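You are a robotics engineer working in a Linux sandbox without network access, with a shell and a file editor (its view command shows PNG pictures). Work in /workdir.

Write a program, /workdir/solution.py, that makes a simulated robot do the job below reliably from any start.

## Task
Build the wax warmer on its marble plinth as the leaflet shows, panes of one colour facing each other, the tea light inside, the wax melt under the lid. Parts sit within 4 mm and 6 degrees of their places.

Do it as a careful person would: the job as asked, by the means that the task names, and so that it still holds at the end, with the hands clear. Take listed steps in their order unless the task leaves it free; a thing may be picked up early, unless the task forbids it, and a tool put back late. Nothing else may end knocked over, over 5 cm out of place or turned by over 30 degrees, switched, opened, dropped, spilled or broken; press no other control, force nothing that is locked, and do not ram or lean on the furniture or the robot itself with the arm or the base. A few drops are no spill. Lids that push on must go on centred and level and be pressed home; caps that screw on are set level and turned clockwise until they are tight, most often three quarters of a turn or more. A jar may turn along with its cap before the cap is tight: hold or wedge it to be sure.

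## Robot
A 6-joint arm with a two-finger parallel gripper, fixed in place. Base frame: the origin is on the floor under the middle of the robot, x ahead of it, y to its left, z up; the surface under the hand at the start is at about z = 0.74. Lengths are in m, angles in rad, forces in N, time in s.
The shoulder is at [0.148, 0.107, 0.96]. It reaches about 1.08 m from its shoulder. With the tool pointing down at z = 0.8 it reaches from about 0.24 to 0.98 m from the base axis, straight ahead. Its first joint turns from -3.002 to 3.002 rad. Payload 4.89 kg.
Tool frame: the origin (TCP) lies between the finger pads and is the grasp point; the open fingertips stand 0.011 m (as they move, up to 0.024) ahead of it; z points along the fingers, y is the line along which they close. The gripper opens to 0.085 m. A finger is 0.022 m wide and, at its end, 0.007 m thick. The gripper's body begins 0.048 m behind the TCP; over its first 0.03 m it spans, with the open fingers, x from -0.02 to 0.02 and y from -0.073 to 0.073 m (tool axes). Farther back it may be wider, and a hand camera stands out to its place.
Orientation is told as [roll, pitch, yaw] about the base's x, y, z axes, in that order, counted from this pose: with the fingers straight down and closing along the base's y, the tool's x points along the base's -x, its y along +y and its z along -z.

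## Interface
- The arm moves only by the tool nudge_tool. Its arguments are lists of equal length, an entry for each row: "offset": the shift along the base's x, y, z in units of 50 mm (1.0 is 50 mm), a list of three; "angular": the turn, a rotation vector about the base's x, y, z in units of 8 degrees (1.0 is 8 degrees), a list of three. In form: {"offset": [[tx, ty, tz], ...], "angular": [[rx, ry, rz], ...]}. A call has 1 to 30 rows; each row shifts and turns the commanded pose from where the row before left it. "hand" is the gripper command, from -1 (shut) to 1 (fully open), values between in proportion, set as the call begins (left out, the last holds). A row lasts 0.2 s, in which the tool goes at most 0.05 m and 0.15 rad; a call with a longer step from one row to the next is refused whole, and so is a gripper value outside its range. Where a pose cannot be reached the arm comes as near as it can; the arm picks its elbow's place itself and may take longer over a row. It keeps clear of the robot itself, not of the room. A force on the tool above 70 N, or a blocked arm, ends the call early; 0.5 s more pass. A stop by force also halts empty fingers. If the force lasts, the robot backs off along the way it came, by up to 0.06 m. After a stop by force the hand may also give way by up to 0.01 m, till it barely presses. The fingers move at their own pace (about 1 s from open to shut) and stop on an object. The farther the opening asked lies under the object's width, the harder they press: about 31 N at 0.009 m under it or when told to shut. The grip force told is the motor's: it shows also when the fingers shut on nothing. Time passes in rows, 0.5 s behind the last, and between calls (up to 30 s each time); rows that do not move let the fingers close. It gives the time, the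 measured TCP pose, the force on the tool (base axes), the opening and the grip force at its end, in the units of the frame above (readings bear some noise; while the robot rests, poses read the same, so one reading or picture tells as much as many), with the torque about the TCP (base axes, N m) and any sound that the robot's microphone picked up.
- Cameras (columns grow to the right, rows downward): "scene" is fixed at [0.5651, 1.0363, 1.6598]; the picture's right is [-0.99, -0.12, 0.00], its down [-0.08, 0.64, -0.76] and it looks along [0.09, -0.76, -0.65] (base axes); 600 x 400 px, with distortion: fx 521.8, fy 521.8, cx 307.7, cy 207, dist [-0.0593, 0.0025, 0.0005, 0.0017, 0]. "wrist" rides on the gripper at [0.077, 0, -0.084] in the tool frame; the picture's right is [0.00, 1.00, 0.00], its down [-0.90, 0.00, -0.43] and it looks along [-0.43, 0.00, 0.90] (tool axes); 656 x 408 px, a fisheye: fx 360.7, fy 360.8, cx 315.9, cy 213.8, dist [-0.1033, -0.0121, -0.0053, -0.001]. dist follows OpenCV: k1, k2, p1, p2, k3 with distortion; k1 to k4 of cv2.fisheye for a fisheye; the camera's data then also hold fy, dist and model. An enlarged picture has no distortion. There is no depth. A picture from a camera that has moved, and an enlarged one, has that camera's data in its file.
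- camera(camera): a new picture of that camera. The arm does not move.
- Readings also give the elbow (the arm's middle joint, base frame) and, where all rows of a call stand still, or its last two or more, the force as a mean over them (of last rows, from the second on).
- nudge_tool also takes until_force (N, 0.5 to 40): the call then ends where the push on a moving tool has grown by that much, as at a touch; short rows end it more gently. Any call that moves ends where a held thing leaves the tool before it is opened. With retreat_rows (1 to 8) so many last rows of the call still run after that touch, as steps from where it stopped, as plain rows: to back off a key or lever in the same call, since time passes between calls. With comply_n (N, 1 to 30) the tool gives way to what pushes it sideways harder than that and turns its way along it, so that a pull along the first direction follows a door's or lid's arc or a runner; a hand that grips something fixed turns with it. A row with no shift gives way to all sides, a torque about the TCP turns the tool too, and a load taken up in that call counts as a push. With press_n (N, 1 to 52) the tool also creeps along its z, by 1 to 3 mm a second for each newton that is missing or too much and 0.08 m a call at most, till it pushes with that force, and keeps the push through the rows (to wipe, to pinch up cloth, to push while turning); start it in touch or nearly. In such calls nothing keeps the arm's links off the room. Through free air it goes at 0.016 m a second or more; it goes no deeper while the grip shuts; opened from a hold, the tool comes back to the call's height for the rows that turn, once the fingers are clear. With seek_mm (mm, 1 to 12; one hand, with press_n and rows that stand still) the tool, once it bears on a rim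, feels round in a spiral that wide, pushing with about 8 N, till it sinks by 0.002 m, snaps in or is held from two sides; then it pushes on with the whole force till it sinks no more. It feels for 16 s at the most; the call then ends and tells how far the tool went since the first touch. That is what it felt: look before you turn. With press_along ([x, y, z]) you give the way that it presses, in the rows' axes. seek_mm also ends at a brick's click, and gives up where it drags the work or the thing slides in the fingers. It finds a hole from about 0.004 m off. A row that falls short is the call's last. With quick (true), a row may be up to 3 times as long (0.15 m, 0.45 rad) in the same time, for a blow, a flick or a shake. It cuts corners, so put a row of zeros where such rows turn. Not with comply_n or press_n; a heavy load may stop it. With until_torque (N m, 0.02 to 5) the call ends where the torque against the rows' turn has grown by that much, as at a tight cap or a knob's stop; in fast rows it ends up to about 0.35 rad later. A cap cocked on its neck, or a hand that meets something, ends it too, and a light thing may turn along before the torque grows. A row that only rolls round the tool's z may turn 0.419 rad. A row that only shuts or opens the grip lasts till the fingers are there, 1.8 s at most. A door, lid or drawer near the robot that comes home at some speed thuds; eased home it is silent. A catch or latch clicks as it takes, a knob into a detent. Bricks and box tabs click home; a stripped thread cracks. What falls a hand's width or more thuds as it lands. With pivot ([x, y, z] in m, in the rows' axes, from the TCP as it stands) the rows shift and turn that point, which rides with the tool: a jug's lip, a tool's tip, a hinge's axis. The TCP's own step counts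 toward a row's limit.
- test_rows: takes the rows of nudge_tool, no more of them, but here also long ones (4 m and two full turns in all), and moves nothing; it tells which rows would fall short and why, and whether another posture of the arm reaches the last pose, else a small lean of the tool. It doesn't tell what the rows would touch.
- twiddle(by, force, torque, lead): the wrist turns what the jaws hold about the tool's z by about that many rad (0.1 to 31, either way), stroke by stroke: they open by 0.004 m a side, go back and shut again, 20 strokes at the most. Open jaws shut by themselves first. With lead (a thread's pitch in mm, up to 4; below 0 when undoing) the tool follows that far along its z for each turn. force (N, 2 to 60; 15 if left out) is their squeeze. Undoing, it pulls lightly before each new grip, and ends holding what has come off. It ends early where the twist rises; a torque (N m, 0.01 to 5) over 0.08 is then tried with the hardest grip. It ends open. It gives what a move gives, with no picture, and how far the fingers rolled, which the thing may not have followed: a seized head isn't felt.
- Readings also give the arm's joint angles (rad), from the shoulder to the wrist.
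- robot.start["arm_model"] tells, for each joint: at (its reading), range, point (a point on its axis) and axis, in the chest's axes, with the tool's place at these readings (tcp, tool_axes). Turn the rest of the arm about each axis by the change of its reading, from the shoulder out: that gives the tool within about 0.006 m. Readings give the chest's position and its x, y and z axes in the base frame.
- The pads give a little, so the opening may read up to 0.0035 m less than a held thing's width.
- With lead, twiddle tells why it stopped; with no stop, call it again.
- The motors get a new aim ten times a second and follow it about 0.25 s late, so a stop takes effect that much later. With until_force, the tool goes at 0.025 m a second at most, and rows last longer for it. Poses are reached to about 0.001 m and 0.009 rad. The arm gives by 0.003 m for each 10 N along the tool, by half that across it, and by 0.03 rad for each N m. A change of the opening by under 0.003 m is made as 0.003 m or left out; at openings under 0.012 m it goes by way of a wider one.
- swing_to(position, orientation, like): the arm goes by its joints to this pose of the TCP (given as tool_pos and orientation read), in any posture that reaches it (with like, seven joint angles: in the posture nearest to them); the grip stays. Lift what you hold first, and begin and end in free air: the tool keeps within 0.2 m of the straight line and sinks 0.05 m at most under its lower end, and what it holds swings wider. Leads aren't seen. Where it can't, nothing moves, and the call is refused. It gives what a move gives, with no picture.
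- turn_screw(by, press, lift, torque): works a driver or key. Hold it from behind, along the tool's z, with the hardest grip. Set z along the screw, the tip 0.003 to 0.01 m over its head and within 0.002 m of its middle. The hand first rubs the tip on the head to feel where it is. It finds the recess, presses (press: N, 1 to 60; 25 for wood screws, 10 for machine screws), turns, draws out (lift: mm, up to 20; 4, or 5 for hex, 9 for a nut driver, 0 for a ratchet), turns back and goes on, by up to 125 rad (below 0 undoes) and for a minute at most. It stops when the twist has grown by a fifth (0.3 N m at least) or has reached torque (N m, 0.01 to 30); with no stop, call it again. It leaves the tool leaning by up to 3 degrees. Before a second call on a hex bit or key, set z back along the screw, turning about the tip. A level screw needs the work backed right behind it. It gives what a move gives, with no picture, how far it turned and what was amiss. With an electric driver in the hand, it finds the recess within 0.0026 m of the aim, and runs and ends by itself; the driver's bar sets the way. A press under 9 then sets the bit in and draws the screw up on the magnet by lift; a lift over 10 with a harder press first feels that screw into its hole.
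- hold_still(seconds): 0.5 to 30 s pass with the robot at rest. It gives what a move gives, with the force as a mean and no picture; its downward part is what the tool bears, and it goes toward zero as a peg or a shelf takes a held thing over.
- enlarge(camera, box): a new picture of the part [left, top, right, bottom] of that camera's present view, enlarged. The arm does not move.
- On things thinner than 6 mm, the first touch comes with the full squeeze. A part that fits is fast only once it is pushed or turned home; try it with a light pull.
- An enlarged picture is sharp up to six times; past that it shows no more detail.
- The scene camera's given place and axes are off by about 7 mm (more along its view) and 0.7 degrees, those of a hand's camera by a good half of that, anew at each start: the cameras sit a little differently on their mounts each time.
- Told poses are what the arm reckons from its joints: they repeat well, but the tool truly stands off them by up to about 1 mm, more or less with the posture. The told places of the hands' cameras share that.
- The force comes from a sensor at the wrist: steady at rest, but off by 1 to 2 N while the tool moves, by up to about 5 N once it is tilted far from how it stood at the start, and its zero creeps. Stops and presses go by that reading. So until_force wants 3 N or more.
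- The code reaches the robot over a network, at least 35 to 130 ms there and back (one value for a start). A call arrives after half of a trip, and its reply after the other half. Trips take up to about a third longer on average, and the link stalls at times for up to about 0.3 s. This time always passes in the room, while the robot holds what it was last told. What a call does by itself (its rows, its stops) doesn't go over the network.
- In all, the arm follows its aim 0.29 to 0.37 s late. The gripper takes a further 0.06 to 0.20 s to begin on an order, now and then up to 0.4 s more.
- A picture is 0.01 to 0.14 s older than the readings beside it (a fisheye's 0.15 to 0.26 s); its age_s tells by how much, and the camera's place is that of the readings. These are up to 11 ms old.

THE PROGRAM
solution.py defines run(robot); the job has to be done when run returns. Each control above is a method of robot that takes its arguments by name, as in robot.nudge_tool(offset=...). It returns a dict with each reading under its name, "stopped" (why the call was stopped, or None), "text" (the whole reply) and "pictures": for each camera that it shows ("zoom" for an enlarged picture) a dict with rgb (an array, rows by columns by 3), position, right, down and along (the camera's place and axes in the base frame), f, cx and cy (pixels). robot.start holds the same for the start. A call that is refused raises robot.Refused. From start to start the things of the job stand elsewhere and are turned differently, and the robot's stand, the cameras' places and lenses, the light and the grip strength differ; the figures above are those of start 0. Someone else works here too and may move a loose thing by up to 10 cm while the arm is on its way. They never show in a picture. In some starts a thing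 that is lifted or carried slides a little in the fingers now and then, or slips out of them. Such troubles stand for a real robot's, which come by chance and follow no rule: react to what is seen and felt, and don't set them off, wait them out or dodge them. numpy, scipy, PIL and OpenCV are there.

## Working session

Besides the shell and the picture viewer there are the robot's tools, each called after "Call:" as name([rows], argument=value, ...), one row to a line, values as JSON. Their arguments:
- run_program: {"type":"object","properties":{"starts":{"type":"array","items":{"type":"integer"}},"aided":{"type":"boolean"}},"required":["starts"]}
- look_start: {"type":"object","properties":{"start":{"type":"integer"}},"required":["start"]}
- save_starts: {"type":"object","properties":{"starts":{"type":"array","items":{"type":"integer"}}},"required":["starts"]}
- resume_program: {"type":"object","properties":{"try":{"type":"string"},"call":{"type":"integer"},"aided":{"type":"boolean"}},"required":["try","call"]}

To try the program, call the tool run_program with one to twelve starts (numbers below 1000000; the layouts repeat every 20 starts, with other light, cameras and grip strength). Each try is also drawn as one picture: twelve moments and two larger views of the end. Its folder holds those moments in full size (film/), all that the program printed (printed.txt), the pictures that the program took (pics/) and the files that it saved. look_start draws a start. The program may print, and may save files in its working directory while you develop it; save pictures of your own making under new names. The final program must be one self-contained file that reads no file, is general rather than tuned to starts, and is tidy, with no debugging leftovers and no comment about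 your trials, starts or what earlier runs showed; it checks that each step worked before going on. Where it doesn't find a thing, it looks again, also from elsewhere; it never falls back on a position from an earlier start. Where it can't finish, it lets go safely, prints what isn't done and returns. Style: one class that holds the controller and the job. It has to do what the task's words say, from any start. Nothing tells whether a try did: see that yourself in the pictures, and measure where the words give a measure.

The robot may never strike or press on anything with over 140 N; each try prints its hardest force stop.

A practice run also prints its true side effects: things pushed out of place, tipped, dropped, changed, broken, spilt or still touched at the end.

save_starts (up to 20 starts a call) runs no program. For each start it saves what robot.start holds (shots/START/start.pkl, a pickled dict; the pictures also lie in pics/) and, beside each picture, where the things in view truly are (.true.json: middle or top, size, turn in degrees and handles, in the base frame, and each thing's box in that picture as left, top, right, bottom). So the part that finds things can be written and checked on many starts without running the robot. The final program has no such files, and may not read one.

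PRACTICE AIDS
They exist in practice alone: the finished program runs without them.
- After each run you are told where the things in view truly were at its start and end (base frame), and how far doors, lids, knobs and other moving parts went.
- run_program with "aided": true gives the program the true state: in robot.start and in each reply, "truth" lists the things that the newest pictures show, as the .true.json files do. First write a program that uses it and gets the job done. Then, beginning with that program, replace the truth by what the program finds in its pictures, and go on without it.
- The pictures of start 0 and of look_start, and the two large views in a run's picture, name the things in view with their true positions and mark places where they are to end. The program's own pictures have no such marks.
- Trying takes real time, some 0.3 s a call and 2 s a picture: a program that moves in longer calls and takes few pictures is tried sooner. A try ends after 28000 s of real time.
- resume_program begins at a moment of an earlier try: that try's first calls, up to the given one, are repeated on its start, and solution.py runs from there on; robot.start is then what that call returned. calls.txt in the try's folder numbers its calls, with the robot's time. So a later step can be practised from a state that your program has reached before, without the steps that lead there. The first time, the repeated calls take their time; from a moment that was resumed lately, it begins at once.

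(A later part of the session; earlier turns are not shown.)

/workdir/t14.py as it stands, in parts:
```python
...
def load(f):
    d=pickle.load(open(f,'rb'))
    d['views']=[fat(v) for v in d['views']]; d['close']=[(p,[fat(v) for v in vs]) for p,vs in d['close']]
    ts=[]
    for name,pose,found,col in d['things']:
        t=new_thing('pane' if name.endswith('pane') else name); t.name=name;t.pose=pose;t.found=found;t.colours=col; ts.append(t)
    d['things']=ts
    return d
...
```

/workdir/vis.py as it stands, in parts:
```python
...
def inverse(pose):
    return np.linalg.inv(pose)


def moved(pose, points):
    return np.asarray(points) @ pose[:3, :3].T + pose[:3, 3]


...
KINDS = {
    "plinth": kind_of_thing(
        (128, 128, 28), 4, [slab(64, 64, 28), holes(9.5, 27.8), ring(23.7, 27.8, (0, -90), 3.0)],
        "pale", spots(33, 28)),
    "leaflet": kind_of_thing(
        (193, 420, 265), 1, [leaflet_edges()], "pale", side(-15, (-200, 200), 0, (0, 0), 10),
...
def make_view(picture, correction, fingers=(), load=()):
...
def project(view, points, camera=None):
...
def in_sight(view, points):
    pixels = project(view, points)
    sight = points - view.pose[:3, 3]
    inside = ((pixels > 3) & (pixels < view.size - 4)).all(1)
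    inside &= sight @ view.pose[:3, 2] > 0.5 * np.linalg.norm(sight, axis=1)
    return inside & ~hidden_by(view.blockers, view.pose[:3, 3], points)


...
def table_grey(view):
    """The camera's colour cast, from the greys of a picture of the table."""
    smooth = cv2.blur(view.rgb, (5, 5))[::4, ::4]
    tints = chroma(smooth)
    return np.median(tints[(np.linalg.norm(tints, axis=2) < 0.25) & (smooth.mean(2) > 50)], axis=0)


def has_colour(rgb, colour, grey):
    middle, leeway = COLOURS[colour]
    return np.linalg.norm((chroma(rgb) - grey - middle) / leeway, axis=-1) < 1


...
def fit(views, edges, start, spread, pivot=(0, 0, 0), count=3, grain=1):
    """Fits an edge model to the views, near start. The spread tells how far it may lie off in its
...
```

```bash
cd /workdir && cat src/p2.py | head -50; cat t12.py | head -30; grep -h "look_for.*tilt" runs/016*/log.txt runs/015*/log.txt | awk '{$1="";print}' | cut -c1-110 | awk '!s[substr($0,1,28)]++' | sort | head -70
```

```text
# ---- probe: let go of parts in mid-carry and record how they land
def _work(self):
    import pickle
    rng=np.random.default_rng(int(abs(self.robot.start['pictures']['wrist']['rgb'].astype(int).sum()))%100000)
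    self.get_bearings()
    data=[]
    for k,step in enumerate(self.steps()):
        part=step.part
        keep = k in (2,4) or (k==0 and rng.random()<0.5)
        try:
            self.take(step)
            if keep:
                self.put(step); part.fitted=True; continue
        except RuntimeError as e:
            note('SKIP',part.name,e); 
            if self.held: self.held=None; self.set_opening(0.085)
            continue
        if not step.host.fitted and step.host is not self.plinth:
            step.host=self.plinth; step.place=shift(z={1:36.5,11:122,12:133,13:141}[k]*MM)
        spin=self.choose_spin(step,self.in_hand)[1]
        goal=within_reach(shift(z=step.depth+14*MM)@step.host.pose@step.place@spin@inverse(self.in_hand))
        got=[]; send=self.send
        self.send=lambda steps,rest=0,**o: got.extend(steps)
        try: self.travel(goal)
        except RuntimeError: pass
        del self.send
        n=int(rng.integers(0,max(1,len(got)-1)))
        self.held=None; part.found=False
        if n: self.send(got[:n])
        self.send(got[n:n+5],hand=float(2*(part.kind.width+8*MM)/0.085-1),rest=3)
        at=self.hand.copy()
        txt=self.reply['text']
        self.glide(within_reach(shift(z=max(0,1.03-self.aim[2,3]))@self.aim))
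        self.set_opening(0.085)
        views=[];truth=[]
        for dx,dy in ((0.0,-0.12),(0.1,0),(0,0.12),(-0.1,0)):
            self.glide(within_reach(level(at[0,3]+dx+0.05,at[1,3]+dy,1.03)),rest=2)
            r=self.robot.camera(camera='wrist'); truth+=r.get('truth',[])
            views.append((r['pictures']['wrist'],self.hand.copy(),self.opening))
        note('DROP',part.name,n,len(got),six(at),[l for l in txt.split('\n') if 'hud' in l or 'ound' in l])
        data.append(dict(k=k,name=part.name,at=at,views=views,truth=truth,correction=self.correction,grey=self.grey,
                         things=[(t.name,t.pose.copy(),t.found) for t in self.things]))
    pickle.dump(data,open('drops.pkl','wb'))
    self.glide(within_reach(level(0.35,-0.1,1.1)))
Builder.work=_work
import pickle,glob,numpy as np,cv2
from PIL import Image
ims=[]
for r in sorted(glob.glob('runs/014_*')):
    D=pickle.load(open(r+'/drops.pkl','rb'))
    print(r,[l.strip()[:80] for l in open(r+'/log.txt') if 'SKIP' in l])
    for d in D:
        key=d['name'].split()[-1]
        c=[t for t in d['truth'] if d['name'] in t['name'] or (key in('post','lid') and t['name'].endswith(key))]
        seen={}
        for t in c: seen[tuple(np.round(t['centre'],2))]=(t['centre'][2],t['tilt'],t['foot_top_z'])
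        at=d['at'][:3,3]
        near=sorted(seen.items(),key=lambda kv:np.hypot(kv[0][0]-at[0],kv[0][1]-at[1]))[:2]
        print('  ',d['name'],at.round(2),[(np.round(np.array(k[:2])-at[:2],2).tolist(),v[0],v[1]) for k,v in near])
 look_for candle cup ([674.0, -224.0, 751.5, -0.0, 0.0, 0.0], 'tilt 0', None) cpu 0.6
 look_for candle cup ([736.0, -298.0, 751.5, 0.0, 0.0, 0.0], 'tilt 0', None) cpu 0.6
 look_for candle cup ([740.0, -292.0, 751.5, -0.0, -0.0, -0.0], 'tilt 0', None) cpu 0.6
 look_for candle cup ([750.0, -96.0, 751.5, 0.0, 0.0, 0.0], 'tilt 0', None) cpu 0.6
 look_for candle cup ([750.7, -96.1, 762.1, -27.2, -47.9, -126.5], 'tilt 44', None) cpu 14.8
 look_for candle cup ([752.0, -96.0, 751.5, 0.0, -0.0, -0.0], 'tilt 0', None) cpu 0.6
 look_for candle cup ([753.5, -96.1, 762.5, 6.4, 64.8, 166.2], 'tilt 43', None) cpu 16.9
 look_for candle cup ([766.0, -52.0, 751.5, 0.0, -0.0, 0.0], 'tilt 0', None) cpu 0.6
 look_for candle cup ([794.9, 19.3, 779.4, -63.8, -167.7, -1.9], 'tilt 179', None) cpu 8.8
 look_for candle cup ([795.0, 19.4, 779.4, -69.4, 165.1, 1.1], 'tilt 179', None) cpu 9.7
 look_for candle cup ([795.1, 19.2, 779.1, -174.2, 38.5, -0.3], 'tilt 178', None) cpu 9.7
 look_for candle cup ([795.3, 19.1, 779.6, -69.4, -164.3, -2.1], 'tilt 178', None) cpu 9.7
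 look_for candle cup ([795.4, 19.2, 778.9, -63.4, 166.7, 0.9], 'tilt 178', None) cpu 10.2
 look_for candle cup ([852.0, -318.0, 751.5, -0.0, -0.0, 0.0], 'tilt 0', None) cpu 0.6
 look_for green pane ([489.0, -359.4, 759.0, 100.1, -61.4, -43.6], 'tilt 113', None) cpu 13.0
 look_for green pane ([595.0, -242.1, 810.0, -179.0, -14.8, -0.3], 'tilt 180', None) cpu 8.2
 look_for lid ([670.0, 524.0, 759.0, 0.0, 0.0, 0.0], 'tilt 0', None) cpu 1.5
 look_for lid ([898.5, -54.2, 757.7, 147.6, 0.2, -65.6], 'tilt 129', None) cpu 17.2
 look_for lid ([898.7, -54.1, 757.4, 149.4, 7.2, -67.3], 'tilt 129', None) cpu 17.4
 look_for lid ([898.7, -54.2, 756.9, 82.0, -100.8, -18.5], 'tilt 129', None) cpu 35.2
 look_for lid ([898.7, -54.3, 757.3, 151.0, 57.6, -77.4], 'tilt 129', None) cpu 34.3
 look_for lid ([898.8, -54.4, 757.1, 151.8, 30.4, -72.7], 'tilt 129', None) cpu 17.2
 look_for lid ([906.0, -56.0, 759.0, 0.0, 0.0, 0.0], 'tilt 0', None) cpu 1.7
 look_for orange pane ([679.2, -238.9, 786.8, 1.1, 0.1, -163.2], 'tilt 1', None) cpu 6.4
 look_for orange pane ([704.7, -325.9, 782.0, 31.0, 4.3, 16.6], 'tilt 31', None) cpu 6.9
 look_for orange pane ([707.7, -337.3, 801.0, 31.0, 4.8, 16.3], 'tilt 31', None) cpu 8.9
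 look_for post ([461.9, -17.3, 817.2, -0.4, 0.7, 81.8], 'tilt 1', None) cpu 25.6
 look_for post ([540.1, -38.4, 802.0, 0.0, -0.0, 82.0], 'tilt 0', None) cpu 11.8
 look_for post ([611.0, 111.5, 810.0, 0.0, -0.0, 0.8], 'tilt 0', 'post block') cpu 28.4
 look_for post ([624.6, 0.6, 810.0, 0.0, 0.0, 12.9], 'tilt 0', 'post block') cpu 3.2
 look_for post ([651.3, -101.5, 749.0, 8.3, -89.7, 8.3], 'tilt 90', None) cpu 11.1
 look_for post ([653.7, -24.6, 802.0, 0.0, 0.0, -169.3], 'tilt 0', None) cpu 12.1
 look_for post ([654.8, -20.6, 830.0, -0.2, -0.1, -93.3], 'tilt 0', None) cpu 36.1
 look_for post ([681.2, -44.4, 749.0, -12.2, -121.2, 121.2], 'tilt 90', None) cpu 10.8
 look_for post ([681.3, -44.2, 749.0, -89.7, 8.9, -8.9], 'tilt 90', None) cpu 11.9
 look_for post ([681.6, -44.0, 749.0, -60.9, 74.3, 60.9], 'tilt 90', None) cpu 11.1
 look_for post ([681.7, -43.8, 747.6, -90.3, 6.5, -11.4], 'tilt 90', None) cpu 10.7
 look_for post ([687.5, 9.0, 802.0, 0.0, 0.0, 28.2], 'tilt 0', None) cpu 12.1
 look_for post ([706.7, -85.5, 802.0, -0.0, -0.0, 2.1], 'tilt 0', None) cpu 21.8
 look_for post ([708.9, 19.2, 749.0, 64.9, 72.0, -64.9], 'tilt 90', None) cpu 12.0
 look_for post ([736.3, -88.9, 810.0, -0.0, 0.0, 16.6], 'tilt 0', 'plinth') cpu 26.1
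 look_for post ([779.9, 6.6, 831.9, 0.2, -0.3, -178.0], 'tilt 0', None) cpu 20.5
 look_for tea light ([562.0, -160.0, 747.5, -0.0, 0.0, 0.0], 'tilt 0', None) cpu 0.5
 look_for tea light ([640.0, -136.0, 747.5, 0.0, -0.0, 0.0], 'tilt 0', None) cpu 1.0
 look_for tea light ([720.0, -136.0, 747.5, -0.0, -0.0, -0.0], 'tilt 0', None) cpu 1.0
 look_for tea light ([724.0, -138.0, 747.5, -0.0, 0.0, 0.0], 'tilt 0', None) cpu 0.6
 look_for tea light ([784.0, -204.0, 747.5, -0.0, -0.0, -0.0], 'tilt 0', None) cpu 0.6
 look_for top frame ([622.0, 304.0, 747.0, -0.0, 0.0, 12.6], 'tilt 0', None) cpu 1.7
 look_for top frame ([636.0, 144.0, 747.0, 0.0, 0.0, -27.0], 'tilt 0', None) cpu 1.7
 look_for top frame ([637.2, 144.3, 747.0, -92.6, 154.4, -0.0], 'tilt 180', None) cpu 11.4
 look_for wax melt ([474.0, -448.0, 749.5, 0.0, 0.0, 0.0], 'tilt 0', None) cpu 0.5
 look_for wax melt ([814.0, -180.0, 749.5, 0.0, -0.0, 0.0], 'tilt 0', None) cpu 0.6
```

```bash
cd /workdir && python t12.py | cut -c1-130 | grep -v runs | sort | awk '{print}' | cut -c1-120
```

```text
   candle cup [ 0.58 -0.06  0.98] [([0.0, 0.0], 0.751, 0)]
   candle cup [ 0.58 -0.1   0.84] [([0.08, -0.09], 0.751, 0)]
   candle cup [ 0.62 -0.13  0.84] [([-0.08, -0.16], 0.751, 0)]
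   candle cup [ 0.72 -0.32  0.84] [([-0.04, -0.18], 0.751, 0)]
   candle cup [ 0.83 -0.14  0.84] [([-0.15, -0.06], 0.751, 0)]
   green pane [ 0.55 -0.2   0.98] [([-0.02, -0.09], 0.792, 0), ([0.01, -0.14], 0.806, 28)]
   green pane [ 0.59 -0.05  0.98] [([0.1, -0.04], 0.769, 90), ([0.13, -0.2], 0.792, 0)]
   green pane [ 0.61 -0.09  0.97] [([-0.11, -0.06], 0.792, 0), ([-0.13, -0.14], 0.792, 0)]
   green pane [ 0.63 -0.1   0.97] [([0.03, -0.2], 0.751, 90), ([-0.07, -0.24], 0.806, 28)]
   green pane [ 0.68 -0.14  1.  ] [([0.01, 0.05], 0.769, 90), ([0.04, -0.07], 0.771, 90)]
   green pane [ 0.71 -0.35  1.  ] [([0.01, 0.0], 0.792, 0), ([-0.02, 0.07], 0.792, 5)]
   green pane [ 0.74 -0.15  0.98] [([-0.02, -0.08], 0.792, 0), ([-0.03, -0.16], 0.792, 0)]
   green pane [ 0.74 -0.25  0.98] [([-0.02, 0.02], 0.792, 0), ([-0.04, -0.06], 0.792, 0)]
   green pane [ 0.79 -0.22  0.98] [([0.0, -0.07], 0.81, 7), ([-0.03, -0.1], 0.792, 3)]
   green pane [ 0.84 -0.18  0.98] [([-0.05, -0.08], 0.768, 59), ([-0.06, -0.13], 0.807, 24)]
   green pane [0.85 0.02 1.  ] [([-0.18, -0.1], 0.752, 100), ([-0.35, -0.17], 0.792, 0)]
   lid [0.54 0.16 0.95] [([-0.0, 0.0], 0.759, 0)]
   lid [0.62 0.22 0.95] [([-0.17, 0.1], 0.759, 0)]
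   lid [0.62 0.42 0.95] [([-0.06, -0.07], 0.759, 0)]
   lid [0.73 0.29 0.95] [([0.05, 0.11], 0.759, 0)]
   lid [0.81 0.02 0.95] [([-0.1, 0.12], 0.759, 0)]
   melting dish [ 0.64 -0.1   0.92] [([-0.02, -0.17], 0.766, 54)]
   melting dish [ 0.76 -0.33  0.92] [([0.02, -0.01], 0.753, 0)]
   melting dish [ 0.8  -0.02  0.9 ] [([-0.05, -0.17], 0.761, 24)]
   melting dish [ 0.81 -0.03  0.92] [([0.01, -0.01], 0.784, 0)]
   melting dish [ 0.81 -0.3   0.91] [([-0.02, -0.2], 0.753, 0)]
   orange pane [ 0.56 -0.12  1.  ] [([-0.05, -0.14], 0.792, 4), ([-0.01, -0.21], 0.792, 0)]
   orange pane [ 0.57 -0.18  0.98] [([-0.06, -0.08], 0.792, 4), ([-0.02, -0.15], 0.792, 4)]
   orange pane [ 0.59 -0.09  0.97] [([0.01, 0.0], 0.812, 0), ([0.11, -0.23], 0.792, 0)]
   orange pane [ 0.62 -0.07  1.  ] [([0.02, -0.12], 0.757, 87), ([0.11, -0.06], 0.792, 0)]
   orange pane [ 0.65 -0.02  0.98] [([0.1, 0.08], 0.784, 180), ([-0.01, -0.17], 0.757, 87)]
   orange pane [ 0.69 -0.13  0.98] [([-0.09, 0.04], 0.812, 0), ([0.01, -0.13], 0.803, 31)]
   orange pane [ 0.81 -0.03  0.97] [([-0.08, -0.01], 0.762, 79), ([-0.05, 0.07], 0.81, 19)]
   orange pane [ 0.82 -0.08  0.98] [([-0.03, 0.05], 0.769, 90), ([-0.05, -0.04], 0.759, 67)]
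   orange pane [ 0.82 -0.22  0.97] [([0.0, 0.05], 0.769, 90), ([-0.04, -0.13], 0.792, 0)]
   orange pane [ 0.83 -0.09  1.  ] [([-0.01, -0.08], 0.769, 90), ([-0.05, -0.26], 0.792, 0)]
   orange pane [0.81 0.02 0.98] [([-0.02, -0.05], 0.769, 90), ([-0.08, -0.21], 0.792, 0)]
   orange pane [0.81 0.07 0.97] [([-0.05, -0.03], 0.81, 19), ([-0.29, -0.19], 0.792, 0)]
   post [ 0.53 -0.14  0.9 ] [([0.01, 0.09], 0.81, 0), ([-0.09, 0.03], 0.802, 0)]
   post [ 0.68 -0.15  0.91] [([-0.0, 0.0], 0.81, 0), ([-0.09, 0.01], 0.81, 0)]
   post [ 0.69 -0.06  0.91] [([-0.0, -0.0], 0.81, 0), ([-0.09, 0.01], 0.81, 0)]
   post [ 0.73 -0.01  0.93] [([0.12, 0.03], 0.81, 0), ([-0.12, 0.06], 0.81, 0)]
   post [ 0.73 -0.02  0.93] [([0.03, 0.08], 0.81, 0), ([-0.09, 0.04], 0.81, 0)]
   post [ 0.74 -0.03  0.93] [([0.08, 0.06], 0.755, 0), ([0.1, 0.03], 0.81, 0)]
   post [ 0.74 -0.06  0.93] [([0.02, 0.07], 0.81, 0), ([0.11, 0.08], 0.81, 0)]
   post [ 0.78 -0.18  0.9 ] [([-0.0, 0.09], 0.81, 0), ([-0.08, 0.04], 0.757, 83)]
   post [ 0.79 -0.01  0.93] [([0.06, 0.08], 0.81, 0), ([-0.15, 0.03], 0.81, 0)]
   post [ 0.84 -0.16  0.93] [([0.03, 0.07], 0.81, 0), ([-0.12, 0.02], 0.757, 82)]
   post [0.66 0.06 1.03] [([-0.0, -0.0], 0.81, 0), ([-0.02, 0.03], 0.755, 0)]
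   post [0.85 0.05 1.03] [([0.0, -0.0], 0.81, 0), ([-0.03, -0.02], 0.755, 0)]
   tea light [ 0.58 -0.25  0.83] [([0.02, -0.2], 0.759, 90)]
   tea light [ 0.6  -0.07  0.85] [([-0.0, -0.16], 0.747, 0)]
   tea light [ 0.62 -0.16  0.83] [([0.08, -0.15], 0.747, 0)]
   tea light [ 0.75 -0.03  0.85] [([-0.12, -0.11], 0.747, 0)]
   tea light [ 0.8  -0.13  0.83] [([-0.06, -0.07], 0.747, 180)]
   tea light [ 0.81 -0.02  0.83] [([-0.03, -0.18], 0.747, 0)]
   top frame [ 0.59 -0.04  0.91] [([0.01, 0.04], 0.823, 52)]
   top frame [ 0.64 -0.14  0.94] [([0.11, 0.18], 0.747, 0)]
   top frame [ 0.81 -0.07  0.93] [([-0.1, 0.14], 0.762, 14)]
   top frame [ 0.83 -0.18  0.91] [([-0.03, 0.2], 0.747, 180)]
   top frame [0.44 0.26 0.93] [([-0.01, 0.06], 0.747, 0)]
   wax melt [ 0.58 -0.37  0.93] [([-0.02, -0.08], 0.749, 0)]
   wax melt [ 0.6  -0.    0.93] [([0.01, -0.14], 0.756, 24)]
   wax melt [ 0.79 -0.01  0.92] [([-0.09, -0.16], 0.749, 0)]
   wax melt [ 0.81 -0.03  0.92] [([0.01, 0.02], 0.806, 180)]
   wax melt [ 0.81 -0.17  0.92] [([-0.1, -0.13], 0.775, 0)]
```

```bash
cd /workdir && cat > fitdata.py <<'E'
import glob,pickle,numpy as np
from PIL import Image
from vis import *
N={len(k.edges):n for n,k in KINDS.items()}
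def fits(run,want=lambda d:True):
    D=pickle.load(open(run+'/fits.pkl','rb')); idx={}
    try: idx=pickle.load(open(run+'/idx.pkl','rb'))
    except Exception:
        for f in glob.glob(run+'/pics/*.png'): idx[int(np.array(Image.open(f).convert('RGB')).sum())]=f
        pickle.dump(idx,open(run+'/idx.pkl','wb'))
    for i,d in enumerate(D):
        d['i']=i; d['kind']=N.get(len(d['edges']),str(len(d['edges'])))
        d['at']=([x for x in d['where'] if x in('spot','measure_hold','measure_site','is_seated','calibrate','search')] or [''])[-1]
        if not want(d): continue
        vs=[]
        for v in d['views']:
            w=make_view(dict(rgb=np.array(Image.open(idx[v['key']]).convert('RGB')),right=[1,0,0],down=[0,1,0],along=[0,0,1],position=[0,0,0],f=1,cx=0,cy=0),np.eye(4))
            for k,x in v.items(): setattr(w,k,x)
            vs.append(w)
        d['views']=vs; d['edges']=d['edges'].astype(float)
        yield d
E
cat > t19.py <<'E'
from fitdata import *
for run in sorted(glob.glob('runs/017*')):
    out=[]
    for d in fits(run,lambda d:d['at']=='spot' and d['kind'] in('post','post block','top frame') and d['q']>0.5):
        v=d['views'][0]; g=table_grey(v); b=v.smooth_rgb.mean(2); t=np.median(b[has_colour(v.smooth_rgb,'pale',g)&(b>50)])
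        P=KINDS[d['kind']].patch if d['kind']!='post' else 0.8*KINDS['post'].edges[:,:3]
        P=moved(d['pose'],P); P=P[in_sight(v,P)]; u,w=np.round(project(v,P)).astype(int).T
        out.append((d['kind'],np.percentile(b[w,u]/t,[10,50,90])))
    print(run[-2:],*['%s %s'%(k,np.mean([x for n,x in out if n==k],0).round(2)) for k in('post','post block','top frame')])
E
python t19.py
cat > t20.py <<'E'
from fitdata import *
def six(p): return np.r_[p[:3,3]*1000,np.degrees(Rotation.from_matrix(p[:3,:3]).as_rotvec())].round(1).tolist()
for run in sorted(glob.glob('runs/017*')):
    for d in fits(run,lambda d:d['at']=='spot' and d['kind']=='top frame' and d['q']>0.3):
        r=fit(d['views'],d['edges'],d['start'],(10,10,2,0,0,5))
        print(run[-2:],d['q'].__round__(2),'->',round(r.quality,2),six(inverse(d['pose'])@r.pose))
E
python t20.py
```

```text
52 post [0.17 0.36 0.42] post block [0.66 1.06 1.25] top frame [0.34 0.42 0.55]
53 post [0.2  0.41 0.45] post block [0.71 1.09 1.19] top frame [0.37 0.46 0.52]
54 post [0.2  0.41 0.45] post block [0.78 1.1  1.23] top frame [0.39 0.43 0.49]
55 post [0.11 0.3  0.35] post block [0.44 0.83 1.01] top frame [0.29 0.39 0.49]
56 post [0.24 0.4  0.44] post block [0.8  1.03 1.18] top frame [0.34 0.43 0.54]
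57 post [0.19 0.36 0.42] post block [0.74 1.01 1.23] top frame [0.37 0.42 0.47]
58 post [0.21 0.43 0.47] post block [0.67 1.12 1.27] top frame [0.42 0.45 0.52]
59 post [0.22 0.45 0.5 ] post block [0.69 1.16 1.32] top frame [0.37 0.45 0.55]
60 post [0.17 0.36 0.42] post block [0.61 1.02 1.2 ] top frame [0.36 0.42 0.55]
61 post [0.23 0.42 0.48] post block [0.76 1.12 1.27] top frame [0.34 0.48 0.57]
62 post [0.21 0.44 0.48] post block [0.68 1.12 1.29] top frame [0.39 0.47 0.55]
63 post [0.18 0.41 0.47] post block [0.63 1.11 1.28] top frame [0.41 0.51 0.58]
52 0.86 -> 0.91 [0.3, 0.1, -0.4, 0.0, 0.0, -0.0]
53 0.64 -> 0.82 [0.3, 0.2, -0.7, 0.0, 0.0, 0.1]
54 0.85 -> 0.89 [0.1, 0.0, -0.3, 0.0, 0.0, -0.0]
55 0.73 -> 0.92 [0.2, 0.1, -0.4, 0.0, 0.0, -0.0]
56 0.66 -> 0.86 [0.1, 0.0, -0.6, 0.0, 0.0, 0.0]
57 0.85 -> 0.86 [0.1, 0.0, -0.3, 0.0, 0.0, -0.0]
58 0.83 -> 0.87 [0.1, 0.0, -0.3, 0.0, 0.0, 0.1]
59 0.58 -> 0.75 [0.4, 0.2, -0.8, 0.0, 0.0, 0.1]
60 0.79 -> 0.81 [0.0, 0.0, -0.1, 0.0, 0.0, 0.0]
61 0.78 -> 0.84 [0.1, 0.0, -0.1, 0.0, 0.0, -0.0]
62 0.9 -> 0.89 [-0.0, -0.0, 0.1, -0.0, 0.0, 0.0]
63 0.86 -> 0.86 [0.0, -0.0, 0.0, -0.0, 0.0, -0.0]
63 0.86 -> 0.84 [0.0, 0.0, -0.1, 0.0, -0.0, 0.0]
```

```bash
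cd /workdir && cat build.sh && wc -l src/*.py && cat src/a_head.py
```

```text
#!/bin/bash
cd /workdir; cat src/a_head.py src/b_vision.py src/c_job.py > vis.py
if [ "$1" = final ]; then cp vis.py solution.py; else cat vis.py src/z_dev.py $1 > solution.py; fi
python -c "import solution"
  441 src/a_head.py
  378 src/b_vision.py
  646 src/c_job.py
   15 src/p1.py
   46 src/p2.py
   45 src/p3.py
   61 src/z_dev.py
 1632 total
"""Builds the wax warmer on its plinth, in the order of the leaflet.

Every part is found by fitting its known edges to pictures of the hand camera,
which is calibrated on the plinth first. A part is measured again in the fingers
before it is lowered into its place by feel, and is looked at afterwards.

Poses are 4 x 4 matrices. A part's frame lies in the middle of its foot, z up.
"""
import itertools
import math
from types import SimpleNamespace as Record

import cv2
import numpy as np
from scipy.ndimage import gaussian_filter, map_coordinates
from scipy.optimize import least_squares
from scipy.spatial.transform import Rotation

MM = 1e-3
DEG = math.pi / 180
QUARTER = math.pi / 2
TABLE = 0.74


# ---------------------------------------------------------------- geometry

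def shift(x=0.0, y=0.0, z=0.0):
    pose = np.eye(4)
    pose[:3, 3] = x, y, z
    return pose


def turn(x=0.0, y=0.0, z=0.0):
    """The turn by a rotation vector."""
    pose = np.eye(4)
    pose[:3, :3] = Rotation.from_rotvec([x, y, z]).as_matrix()
    return pose


def level(x, y, z, yaw=0.0):
    return shift(x, y, z) @ turn(z=yaw)


def twist(six):
    return shift(*six[:3]) @ turn(*six[3:6])


def inverse(pose):
    return np.linalg.inv(pose)


def moved(pose, points):
    return np.asarray(points) @ pose[:3, :3].T + pose[:3, 3]


def yaw_of(pose):
    return math.atan2(pose[1, 0], pose[0, 0])


def tilt_of(pose):
    return math.acos(min(1.0, max(-1.0, pose[2, 2])))


def wrap(angle, period=2 * math.pi):
    return (angle + period / 2) % period - period / 2


def apart(a, b):
    """Level distance between two poses."""
    return float(np.linalg.norm(a[:2, 3] - b[:2, 3]))


def box(pose, low, high):
    """A box from corner to corner in the frame of pose, as its middle and half sizes."""
    low, high = np.asarray(low, float), np.asarray(high, float)
    return pose @ shift(*(low + high) / 2), np.abs(high - low) / 2


def box_points(boxes, spacing):
    """Points that cover the faces of the boxes."""
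    points = []
    for pose, half in boxes:
        axes = [np.linspace(-h, h, max(2, int(math.ceil(2 * h / spacing)) + 1)) for h in half]
        grid = np.stack(np.meshgrid(*axes), -1).reshape(-1, 3)
        points.append(moved(pose, grid[(np.abs(grid) > half - 1e-9).any(1)]))
    return np.concatenate(points)


def distance_to(boxes, points):
    """Distance from each point to the nearest box; below zero inside one."""
    nearest = np.full(len(points), 1.0)
    for pose, half in boxes:
        over = np.abs((points - pose[:3, 3]) @ pose[:3, :3]) - half
        outside = np.linalg.norm(np.maximum(over, 0), axis=1)
        nearest = np.minimum(nearest, outside + np.minimum(over.max(1), 0))
    return nearest


def hidden_by(boxes, eye, points):
    """Which points have one of the boxes between them and the eye."""
    hidden = np.zeros(len(points), bool)
    for pose, half in boxes:
        start = (eye - pose[:3, 3]) @ pose[:3, :3]
        way = (points - eye) @ pose[:3, :3] + 1e-12
        a, b = (-half - start) / way, (half - start) / way
        enter, leave = np.minimum(a, b).max(1), np.maximum(a, b).min(1)
        hidden |= (enter < leave) & (leave > 0) & (enter < 0.992)
    return hidden


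# ------------------------------------------------------------ edge models
# An edge model has a row for each point on an edge: the point, the edge's
# direction, the normals of the two faces that meet there, and whether the edge
# also shows as a crease when both faces are seen. Sizes are given in mm, and a
# face by its normal's angle from z: 0 a top, 90 an outer and -90 an inner wall.

def edge_rows(points, directions, normal_a, normal_b, crease):
    columns = np.broadcast_arrays(np.asarray(points) * MM, directions, normal_a, normal_b)
    return np.column_stack(columns + (np.full(len(points), float(crease)),))


def face(outward, angle):
    return np.asarray(outward) * math.sin(angle * DEG) + np.array([0, 0, math.cos(angle * DEG)])


def line(a, b, normal_a, normal_b, spacing=2.0, crease=True):
    a, b = np.asarray(a, float), np.asarray(b, float)
    length = np.linalg.norm(b - a)
    count = max(1, round(length / spacing))
    along = (np.arange(count)[:, None] + 0.5) / count
    return edge_rows(a + along * (b - a), (b - a) / length, normal_a, normal_b, crease)


def ring(radius, z, faces, spacing=2.0, crease=True):
    angles = np.linspace(0, 2 * math.pi, round(2 * math.pi * radius / spacing), endpoint=False)
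    outward = np.column_stack([np.cos(angles), np.sin(angles), 0 * angles])
    return edge_rows(radius * outward + [0, 0, z], np.cross([0, 0, 1], outward),
                     face(outward, faces[0]), face(outward, faces[1]), crease)


def placed(pose, edges):
    turned = edges[:, 3:12].reshape(-1, 3) @ pose[:3, :3].T
    return np.column_stack([moved(pose, edges[:, :3]), turned.reshape(-1, 9), edges[:, 12]])


def around(edges, times=4):
    return np.vstack([placed(turn(z=2 * math.pi * k / times), edges) for k in range(times)])


def side(x, span, z, faces, spacing=2.0, crease=True):
    """A level edge that faces +x and runs over the span in y."""
    return line((x, span[0], z), (x, span[1], z), face([1, 0, 0], faces[0]),
                face([1, 0, 0], faces[1]), spacing, crease)


def rectangle(half_x, half_y, z, faces, spacing=2.0):
    return np.vstack([
        around(side(half_x, (1.5 - half_y, half_y - 1.5), z, faces, spacing), 2),
        placed(turn(z=QUARTER), around(side(half_y, (1.5 - half_x, half_x - 1.5), z, faces, spacing), 2))])


def slab(half_x, half_y, height):
    return np.vstack([rectangle(half_x - 0.2, half_y - 0.2, height - 0.2, (0, 90), 3.0),
                      rectangle(half_x - 0.2, half_y - 0.2, 0.2, (90, 180), 3.0)])


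def post_edges():
    """The edges of a post, which has chamfers and a groove on each side."""
    parts = [side(5, (-1.6, 1.6), 124, (0, 90), 0.5)]
    for s in (-1, 1):
        span = (2.6 * s, 6.6 * s)
        parts += [side(9, span, 122, (45, 90), 0.6, crease=False),
                  side(7.1, span, 124, (0, 45), 1.2),
                  line((5.3, 2.1 * s, 124), (7, 2.1 * s, 124), (0, 0, 1), (0, -s, 0), 0.45),
                  line((7.2, 2.1 * s, 123.9), (8.8, 2.1 * s, 122.2), (0.7, 0, 0.7), (0, -s, 0), 0.6),
                  line((9, 2.1 * s, 4), (9, 2.1 * s, 121), (1, 0, 0), (0, -s, 0), 4.0),
                  line((9, 7.1 * s, 4), (9, 7.1 * s, 121), (1, 0, 0), (0.7, 0.7 * s, 0), 4.0, crease=False),
                  side(9, span, 2, (90, 135), 0.4, crease=False),
                  side(7.1, span, 0, (135, 180), 0.4, crease=False)]
    return around(np.vstack(parts))


def pane_edges():
    """The edges of a pane, which stands in its x-z plane and has its corners cut off."""
    outline = [(-37, 0), (37, 0), (40, 3), (40, 85), (37, 88), (-37, 88), (-40, 85), (-40, 3)]
    normals = [np.array([math.sin(k * 45 * DEG), 0, -math.cos(k * 45 * DEG)]) for k in range(8)]
    parts = []
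    for k, (x, z) in enumerate(outline):
        next_x, next_z = outline[(k + 1) % 8]
        parts.append(line((x, -1, z), (x, 1, z), normals[k - 1], normals[k], 0.2, crease=False))
        if k % 2 == 0:
            parts += [line((x, 1.5 * s, z), (next_x, 1.5 * s, next_z), normals[k], (0, s, 0), 3.0, crease=False)
                      for s in (-1, 1)]
    return np.vstack(parts)


def leaflet_edges():
    """The outline of the leaning sheet, from the middle of its foot; it faces -x."""
    corners = [(0, -210, 0.5), (0, 210, 0.5), (134, 210, 265), (134, -210, 265)]
    normal = face([-1, 0, 0], LEAFLET_SLOPE / DEG)
    return np.vstack([line(corners[k - 1], corners[k], normal, -normal, 8.0) for k in range(4)])


def leaflet_foot():
    """The sheet's foot. Rows that run across it beyond its ends count against longer edges."""
    foot = side(0, (-330, 330), 0, (0, 90), 4.0)
    foot[np.abs(foot[:, 1]) > 0.21, 3:6] = 1, 0, 0
    return foot


# --------------------------------------------------------------- the parts

LEAFLET_SLOPE = 63.2 * DEG
QUADRANTS = ((1, 1), (1, -1), (-1, 1), (-1, -1))
CORNERS = [(46 * MM * x, 46 * MM * y) for x, y in QUADRANTS]
BLOCK_HOLES = [shift(24 * MM * x, 24 * MM * y, 8 * MM) for x, y in QUADRANTS]
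STAND_SLOTS = [shift(0, y * MM, 8 * MM) for y in (-60, -20, 20, 60)]
SLOT_MOUTH = rectangle(41, 2.3, 18, (0, -90), 6.0)
POST_TOP = post_edges()[post_edges()[:, 2] > 0.1]

# Colours are log(R / G) and log(G / B) against the grey of the table: a middle and its leeway.
COLOURS = {
    "pale": ((0.03, 0.04), (0.1, 0.12)), "cream": ((0.06, 0.12), (0.08, 0.1)),
    "purple": ((0.33, -0.48), (0.22, 0.3)), "brass": ((0.33, 1.3), (0.22, 0.75)),
    "walnut": ((0.32, 0.25), (0.17, 0.17)), "oak": ((0.24, 0.35), (0.15, 0.17)),
    "orange": ((0.46, 1.0), (0.22, 0.55)), "green": ((-0.27, 0.55), (0.27, 0.35)),
}


def kind_of_thing(size, sides, edges, colours, patch, coarse=None, boxes=None, reversible=False, grain=1):
    """Size in mm; how many of its sides look alike (0: round); its edges; its colours and the patch
    that shows them; coarse edges to seek it by; the boxes it fills; whether either end may be up; and
    how rough its edges are."""
    size = np.array(size) * MM
    spins = [turn(z=2 * math.pi * k / (sides or 24)) for k in range(sides or 24)]
    flips = [shift(z=size[2]) @ turn(x=math.pi) @ spin for spin in spins if reversible]
    return Record(size=size, sides=sides, edges=np.vstack(edges), colours=colours.split(), patch=patch[:, :3],
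                  coarse=np.vstack(edges) if coarse is None else coarse, spins=spins, likenesses=spins + flips,
                  reversible=reversible, grain=grain,
                  boxes=boxes or [box(np.eye(4), size * [-0.5, -0.5, 0], size * [0.5, 0.5, 1])])


def spots(radius, z):
    return ring(radius, z, (0, 0), radius / 3)


def holes(half, z):
    return np.vstack([placed(shift(*corner), rectangle(half, half, z, (0, -90), 1.5)) for corner in CORNERS])


KINDS = {
    "plinth": kind_of_thing(
        (128, 128, 28), 4, [slab(64, 64, 28), holes(9.5, 27.8), ring(23.7, 27.8, (0, -90), 3.0)],
        "pale", spots(33, 28)),
    "leaflet": kind_of_thing(
        (193, 420, 265), 1, [leaflet_edges()], "pale", side(-15, (-200, 200), 0, (0, 0), 10),
        coarse=leaflet_foot(),
        boxes=[box(turn(y=-LEAFLET_SLOPE), (0, -0.21, -0.06), (0.297, 0.21, 0)),
               box(np.eye(4), (0.06, -0.21, 0), (0.195, 0.21, 0.12))]),
    "post block": kind_of_thing(
        (100, 100, 30), 4, [slab(50, 50, 30)], "oak", rectangle(44, 44, 30, (0, 0), 12)),
    "pane stand": kind_of_thing(
        (100, 160, 26), 2, [slab(50, 80, 26)] + [placed(slot, SLOT_MOUTH) for slot in STAND_SLOTS],
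        "oak", rectangle(46, 75, 26, (0, 0), 12), coarse=slab(50, 80, 26)),
    "candle cup": kind_of_thing(
        (46, 46, 23), 0, [ring(22.4, 23, (0, 90)), ring(20.1, 23, (0, -90)), ring(22.6, 0.3, (90, 180))],
        "brass", spots(12, 20)),
    "tea light": kind_of_thing(
        (38, 38, 15), 0, [ring(19.1, 15, (0, 90), 1.5), ring(18.1, 14.8, (0, -90), 3.0),
                          ring(19, 0.2, (90, 180), 1.5)],
        "cream", spots(11, 15)),
    "post": kind_of_thing(
        (18, 18, 124), 4, [post_edges()], "walnut", spots(3, 124),
        coarse=rectangle(8.3, 8.3, 124, (0, 90), 2.0), reversible=True),
    "pane": kind_of_thing(
        (80, 3, 88), 2, [pane_edges()], "orange green", line((-32, 0, 82), (32, 0, 82), 0, 0, 3),
        coarse=line((-38, 0, 88), (38, 0, 88), (0, 0, 1), (0, 1, 0), 5.0), reversible=True),
    "top frame": kind_of_thing(
        (128, 128, 14), 4, [slab(64, 64, 14), holes(10.1, 13.8), ring(23.9, 13.8, (0, -90))],
        "walnut", spots(36, 14), reversible=True),
    "melting dish": kind_of_thing(
        (58, 58, 26), 0, [ring(29, 25, (30, 90)), ring(25.7, 26, (0, -90)), ring(28.6, 8, (90, 180))],
        "pale", spots(14, 16)),
    "wax melt": kind_of_thing(
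        (38, 38, 19), 0, [ring(18.3, 18.4, (0, 90), 1.5, crease=False), ring(18.3, 0.5, (90, 180), 1.5)],
        "purple", spots(11, 19), reversible=True, grain=2),
    "lid": kind_of_thing(
        (58, 58, 38), 0, [ring(29, 8.5, (20, 90)), ring(28.8, 6.5, (90, 180)), ring(25.4, 10, (20, 90)),
                          ring(7.6, 37, (30, 90), crease=False)],
        "brass", spots(21, 18)),
}


def new_thing(kind, host=None, place=np.eye(4)):
    """A thing that stands at a place in its host, or by itself; it is not found yet."""
    return Record(name=kind, sort=kind, kind=KINDS[kind], colours=KINDS[kind].colours, host=host,
                  pose=place if host is None else host.pose @ place, found=False, fitted=False,
                  misses=0, views=[], failed_grips=[])


def body(thing, pose=None):
    """The boxes that a thing fills."""
    return [((thing.pose if pose is None else pose) @ middle, half) for middle, half in thing.kind.boxes]


def middle_of(thing, pose=None):
    return (thing.pose if pose is None else pose) @ shift(z=thing.kind.size[2] / 2)


def lies_at(thing, pose, goal, distance, angle):
    """Whether the pose is the goal, within a distance and an angle, or looks the same."""
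    off = inverse(middle_of(thing, goal)) @ middle_of(thing, pose)
    angles = [Rotation.from_matrix((off @ like)[:3, :3]).magnitude() if thing.kind.sides else tilt_of(off @ like)
              for like in thing.kind.likenesses]
    return np.linalg.norm(off[:3, 3]) < distance and min(angles) < angle


def laid_flat(thing, pose):
    """The pose with a face flat on the table, if it is nearly so."""
    axis = max(np.vstack([pose[:3, :3].T, -pose[:3, :3].T]), key=lambda axis: axis[2])
    middle = middle_of(thing, pose)[:3, 3]
    flat = shift(*middle) @ turn(*np.cross(axis, [0, 0, 1])) @ shift(*-middle) @ pose
    gap = box_points(body(thing, flat), 1)[:, 2].min() - TABLE
    return shift(z=-gap) @ flat if axis[2] > math.cos(3 * DEG) and abs(gap) < 2 * MM else pose


def seat_of(step):
    """The pose that a step gives its part."""
    return step.place if step.host is None else step.host.pose @ step.place


# ------------------------------------------------------------ arm and hand
# The hand's frame lies in the TCP. With the fingers straight down, z is up, y is
# the line along which they close, and the camera sits on the -x side.

SHOULDER = np.array([0.06, 0.0, 0.96])
UPPER_ARM, FOREARM = 0.425, 0.392
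PAD = 11 * MM


def tip_length(opening):
    """How far the fingertips stand ahead of the TCP; they swing on links."""
    link, shut = 0.05715, -5.5 * DEG
    sine = math.sin(shut) + opening / 2 / link
    return 0.0243 - link * (math.cos(shut) - math.sqrt(1 - sine * sine))


def finger_boxes(hand, opening):
    tip, half = -tip_length(opening), opening / 2
    return [each for s in (-1, 1) for each in (
        box(hand, (-PAD, s * half, tip), (PAD, s * (half + 0.0075), tip + 0.039)),
        box(hand, (-0.0135, s * (half + 0.007), tip + 0.017), (0.0135, s * (half + 0.018), tip + 0.05)),
        box(hand, (-0.02, s * (half + 0.002), tip + 0.04), (0.02, s * (half + 0.031), 0.05)))]


def hand_points(opening):
    """Points on the fingers, the gripper's body, the camera and the wrist."""
    origin = np.eye(4)
    bulk = [box(origin, (-0.02, -0.073, 0.048), (0.02, 0.073, 0.078)),
            box(origin, (-0.04, -0.065, 0.078), (0.04, 0.065, 0.12)),
            box(origin, (-0.104, -0.025, 0.068), (-0.04, 0.025, 0.125)),
            box(origin, (-0.045, -0.045, 0.12), (0.045, 0.045, 0.3))]
    return np.vstack([box_points(finger_boxes(origin, opening), 9 * MM), box_points(bulk, 20 * MM)])


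def arm_at(hand):
    """The reach that the arm has to spare at this pose, and points under its wrist and forearm."""
    wrist = moved(hand, [0, 0, 0.242]) - SHOULDER
    heading = math.atan2(wrist[1], wrist[0]) - math.asin(0.134 / max(math.hypot(*wrist[:2]), 0.135))
    ahead, aside = turn(z=heading)[:3, :2].T
    link = np.cross(aside, hand[:3, 2])
    joint = wrist - 0.1 * link / np.linalg.norm(link)
    out, up = joint @ ahead, joint[2]
    span = math.hypot(out, up)
    bend = math.acos(np.clip((UPPER_ARM ** 2 + span ** 2 - FOREARM ** 2) / (2 * UPPER_ARM * span), -1, 1))
    elbow = UPPER_ARM * face(ahead, (math.atan2(out, up) - bend) / DEG)
    inner = joint - 0.127 * aside
    line_of_arm = np.vstack([np.linspace(joint, inner - 0.04 * aside, 6), np.linspace(inner, elbow, 12)])
    skin = 0.05 * np.array([[0, 0, -1.1], ahead, -ahead, aside, -aside])
    roll = wrap(math.atan2(link @ hand[:3, 1], link @ hand[:3, 0]) + yaw_of(hand)) - yaw_of(hand)
    spare = min(UPPER_ARM + FOREARM - span, span - 0.17, out - 0.08, 0.1 * (165 * DEG - abs(roll)))
    return spare, (SHOULDER + line_of_arm[:, None] + skin).reshape(-1, 3)


def new_grip(width, lean, x, y, z, edgewise=False):
    """A grip, given in mm and degrees: the hand leans about its closing line, with the middle of its
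    fingertips at x, y, z of the part. It closes along the part's y or, edgewise, along its x."""
    tips = turn(z=QUARTER * edgewise) @ shift(x * MM, y * MM, z * MM)
    return Record(width=width * MM, edgewise=edgewise, tips=tips[:3, 3],
                  pose=tips @ turn(y=lean * DEG) @ shift(z=tip_length(width * MM)))


def top_grips(width, height, y=0, reach=11):
    """Grips from above, with the fingertips at a height over the part's foot; a leaning tip's lower
    corner goes past the part's middle by reach."""
    return [new_grip(width, lean, np.sign(lean) * (reach - 11) * math.cos(lean * DEG), y,
                     height + PAD / MM * abs(math.sin(lean * DEG))) for lean in (0, -8, 8, -16, 16, -24, 24, -32, 32)]


def slant_grips(width, reach, z, edgewise=False):
    """Grips for a part that has fallen over; the tips go past its middle by no more than reach."""
    return [new_grip(width, s * lean, s * (PAD / MM * math.cos(lean * DEG) - reach), 0, z, edgewise)
            for lean in (16, 28, 36, 44, 52, 60, 68) for s in (-1, 1)]


# For each part the grips to build it in with, and those that only serve to stand it up again.
GRIPS = {
    "candle cup": (top_grips(45.6, 9, reach=6), slant_grips(45.6, 11, 12)),
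    "tea light": (top_grips(38.1, 6, reach=6), slant_grips(38.1, 10, 12)),
    "post": (top_grips(18, 100), slant_grips(18, 7, 95) + slant_grips(18, 7, 65)),
    "pane": (top_grips(3, 63), slant_grips(3, -12, 58) + [grip for reach in (9, 1) for z in (52, 70)
                                                          for grip in slant_grips(80, reach, z, True)]),
    "top frame": (top_grips(43, 2, -42.5, reach=6), []),
    "melting dish": (top_grips(58, 11, reach=6), slant_grips(58, 11, 14)),
    "wax melt": (top_grips(37.2, 9.5, reach=6), slant_grips(37.2, 11, 12)),
    "lid": (top_grips(15.6, 26, reach=6), slant_grips(15.6, 8, 32)),
}


def between(start, goal, stride, swing):
    """Even steps from start to goal, the short way through yaw 0."""
    angles = [Rotation.from_matrix(pose[:3, :3]).as_euler("xyz") for pose in (start, goal)]
    count = math.ceil(max(np.linalg.norm(goal[:3, 3] - start[:3, 3]) / stride,
                          np.abs(angles[1] - angles[0]).sum() / swing, 0.5))
    steps = np.tile(np.eye(4), (count, 1, 1))
    steps[:, :3, :3] = Rotation.from_euler("xyz", np.linspace(*angles, count + 1)[1:]).as_matrix()
    steps[:, :3, 3] = np.linspace(start[:3, 3], goal[:3, 3], count + 1)[1:]
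    return list(steps)


def within_reach(hand, pull=0.0):
    """The pose drawn toward the robot by pull, and on till the arm reaches it."""
    inward = SHOULDER[:2] - hand[:2, 3]
    inward /= np.linalg.norm(inward)
    for extra in np.arange(0, 0.3, 0.005):
        drawn = shift(*(pull + extra) * inward) @ hand
        if arm_at(drawn)[0] > 4 * MM:
            return drawn
    return hand
```

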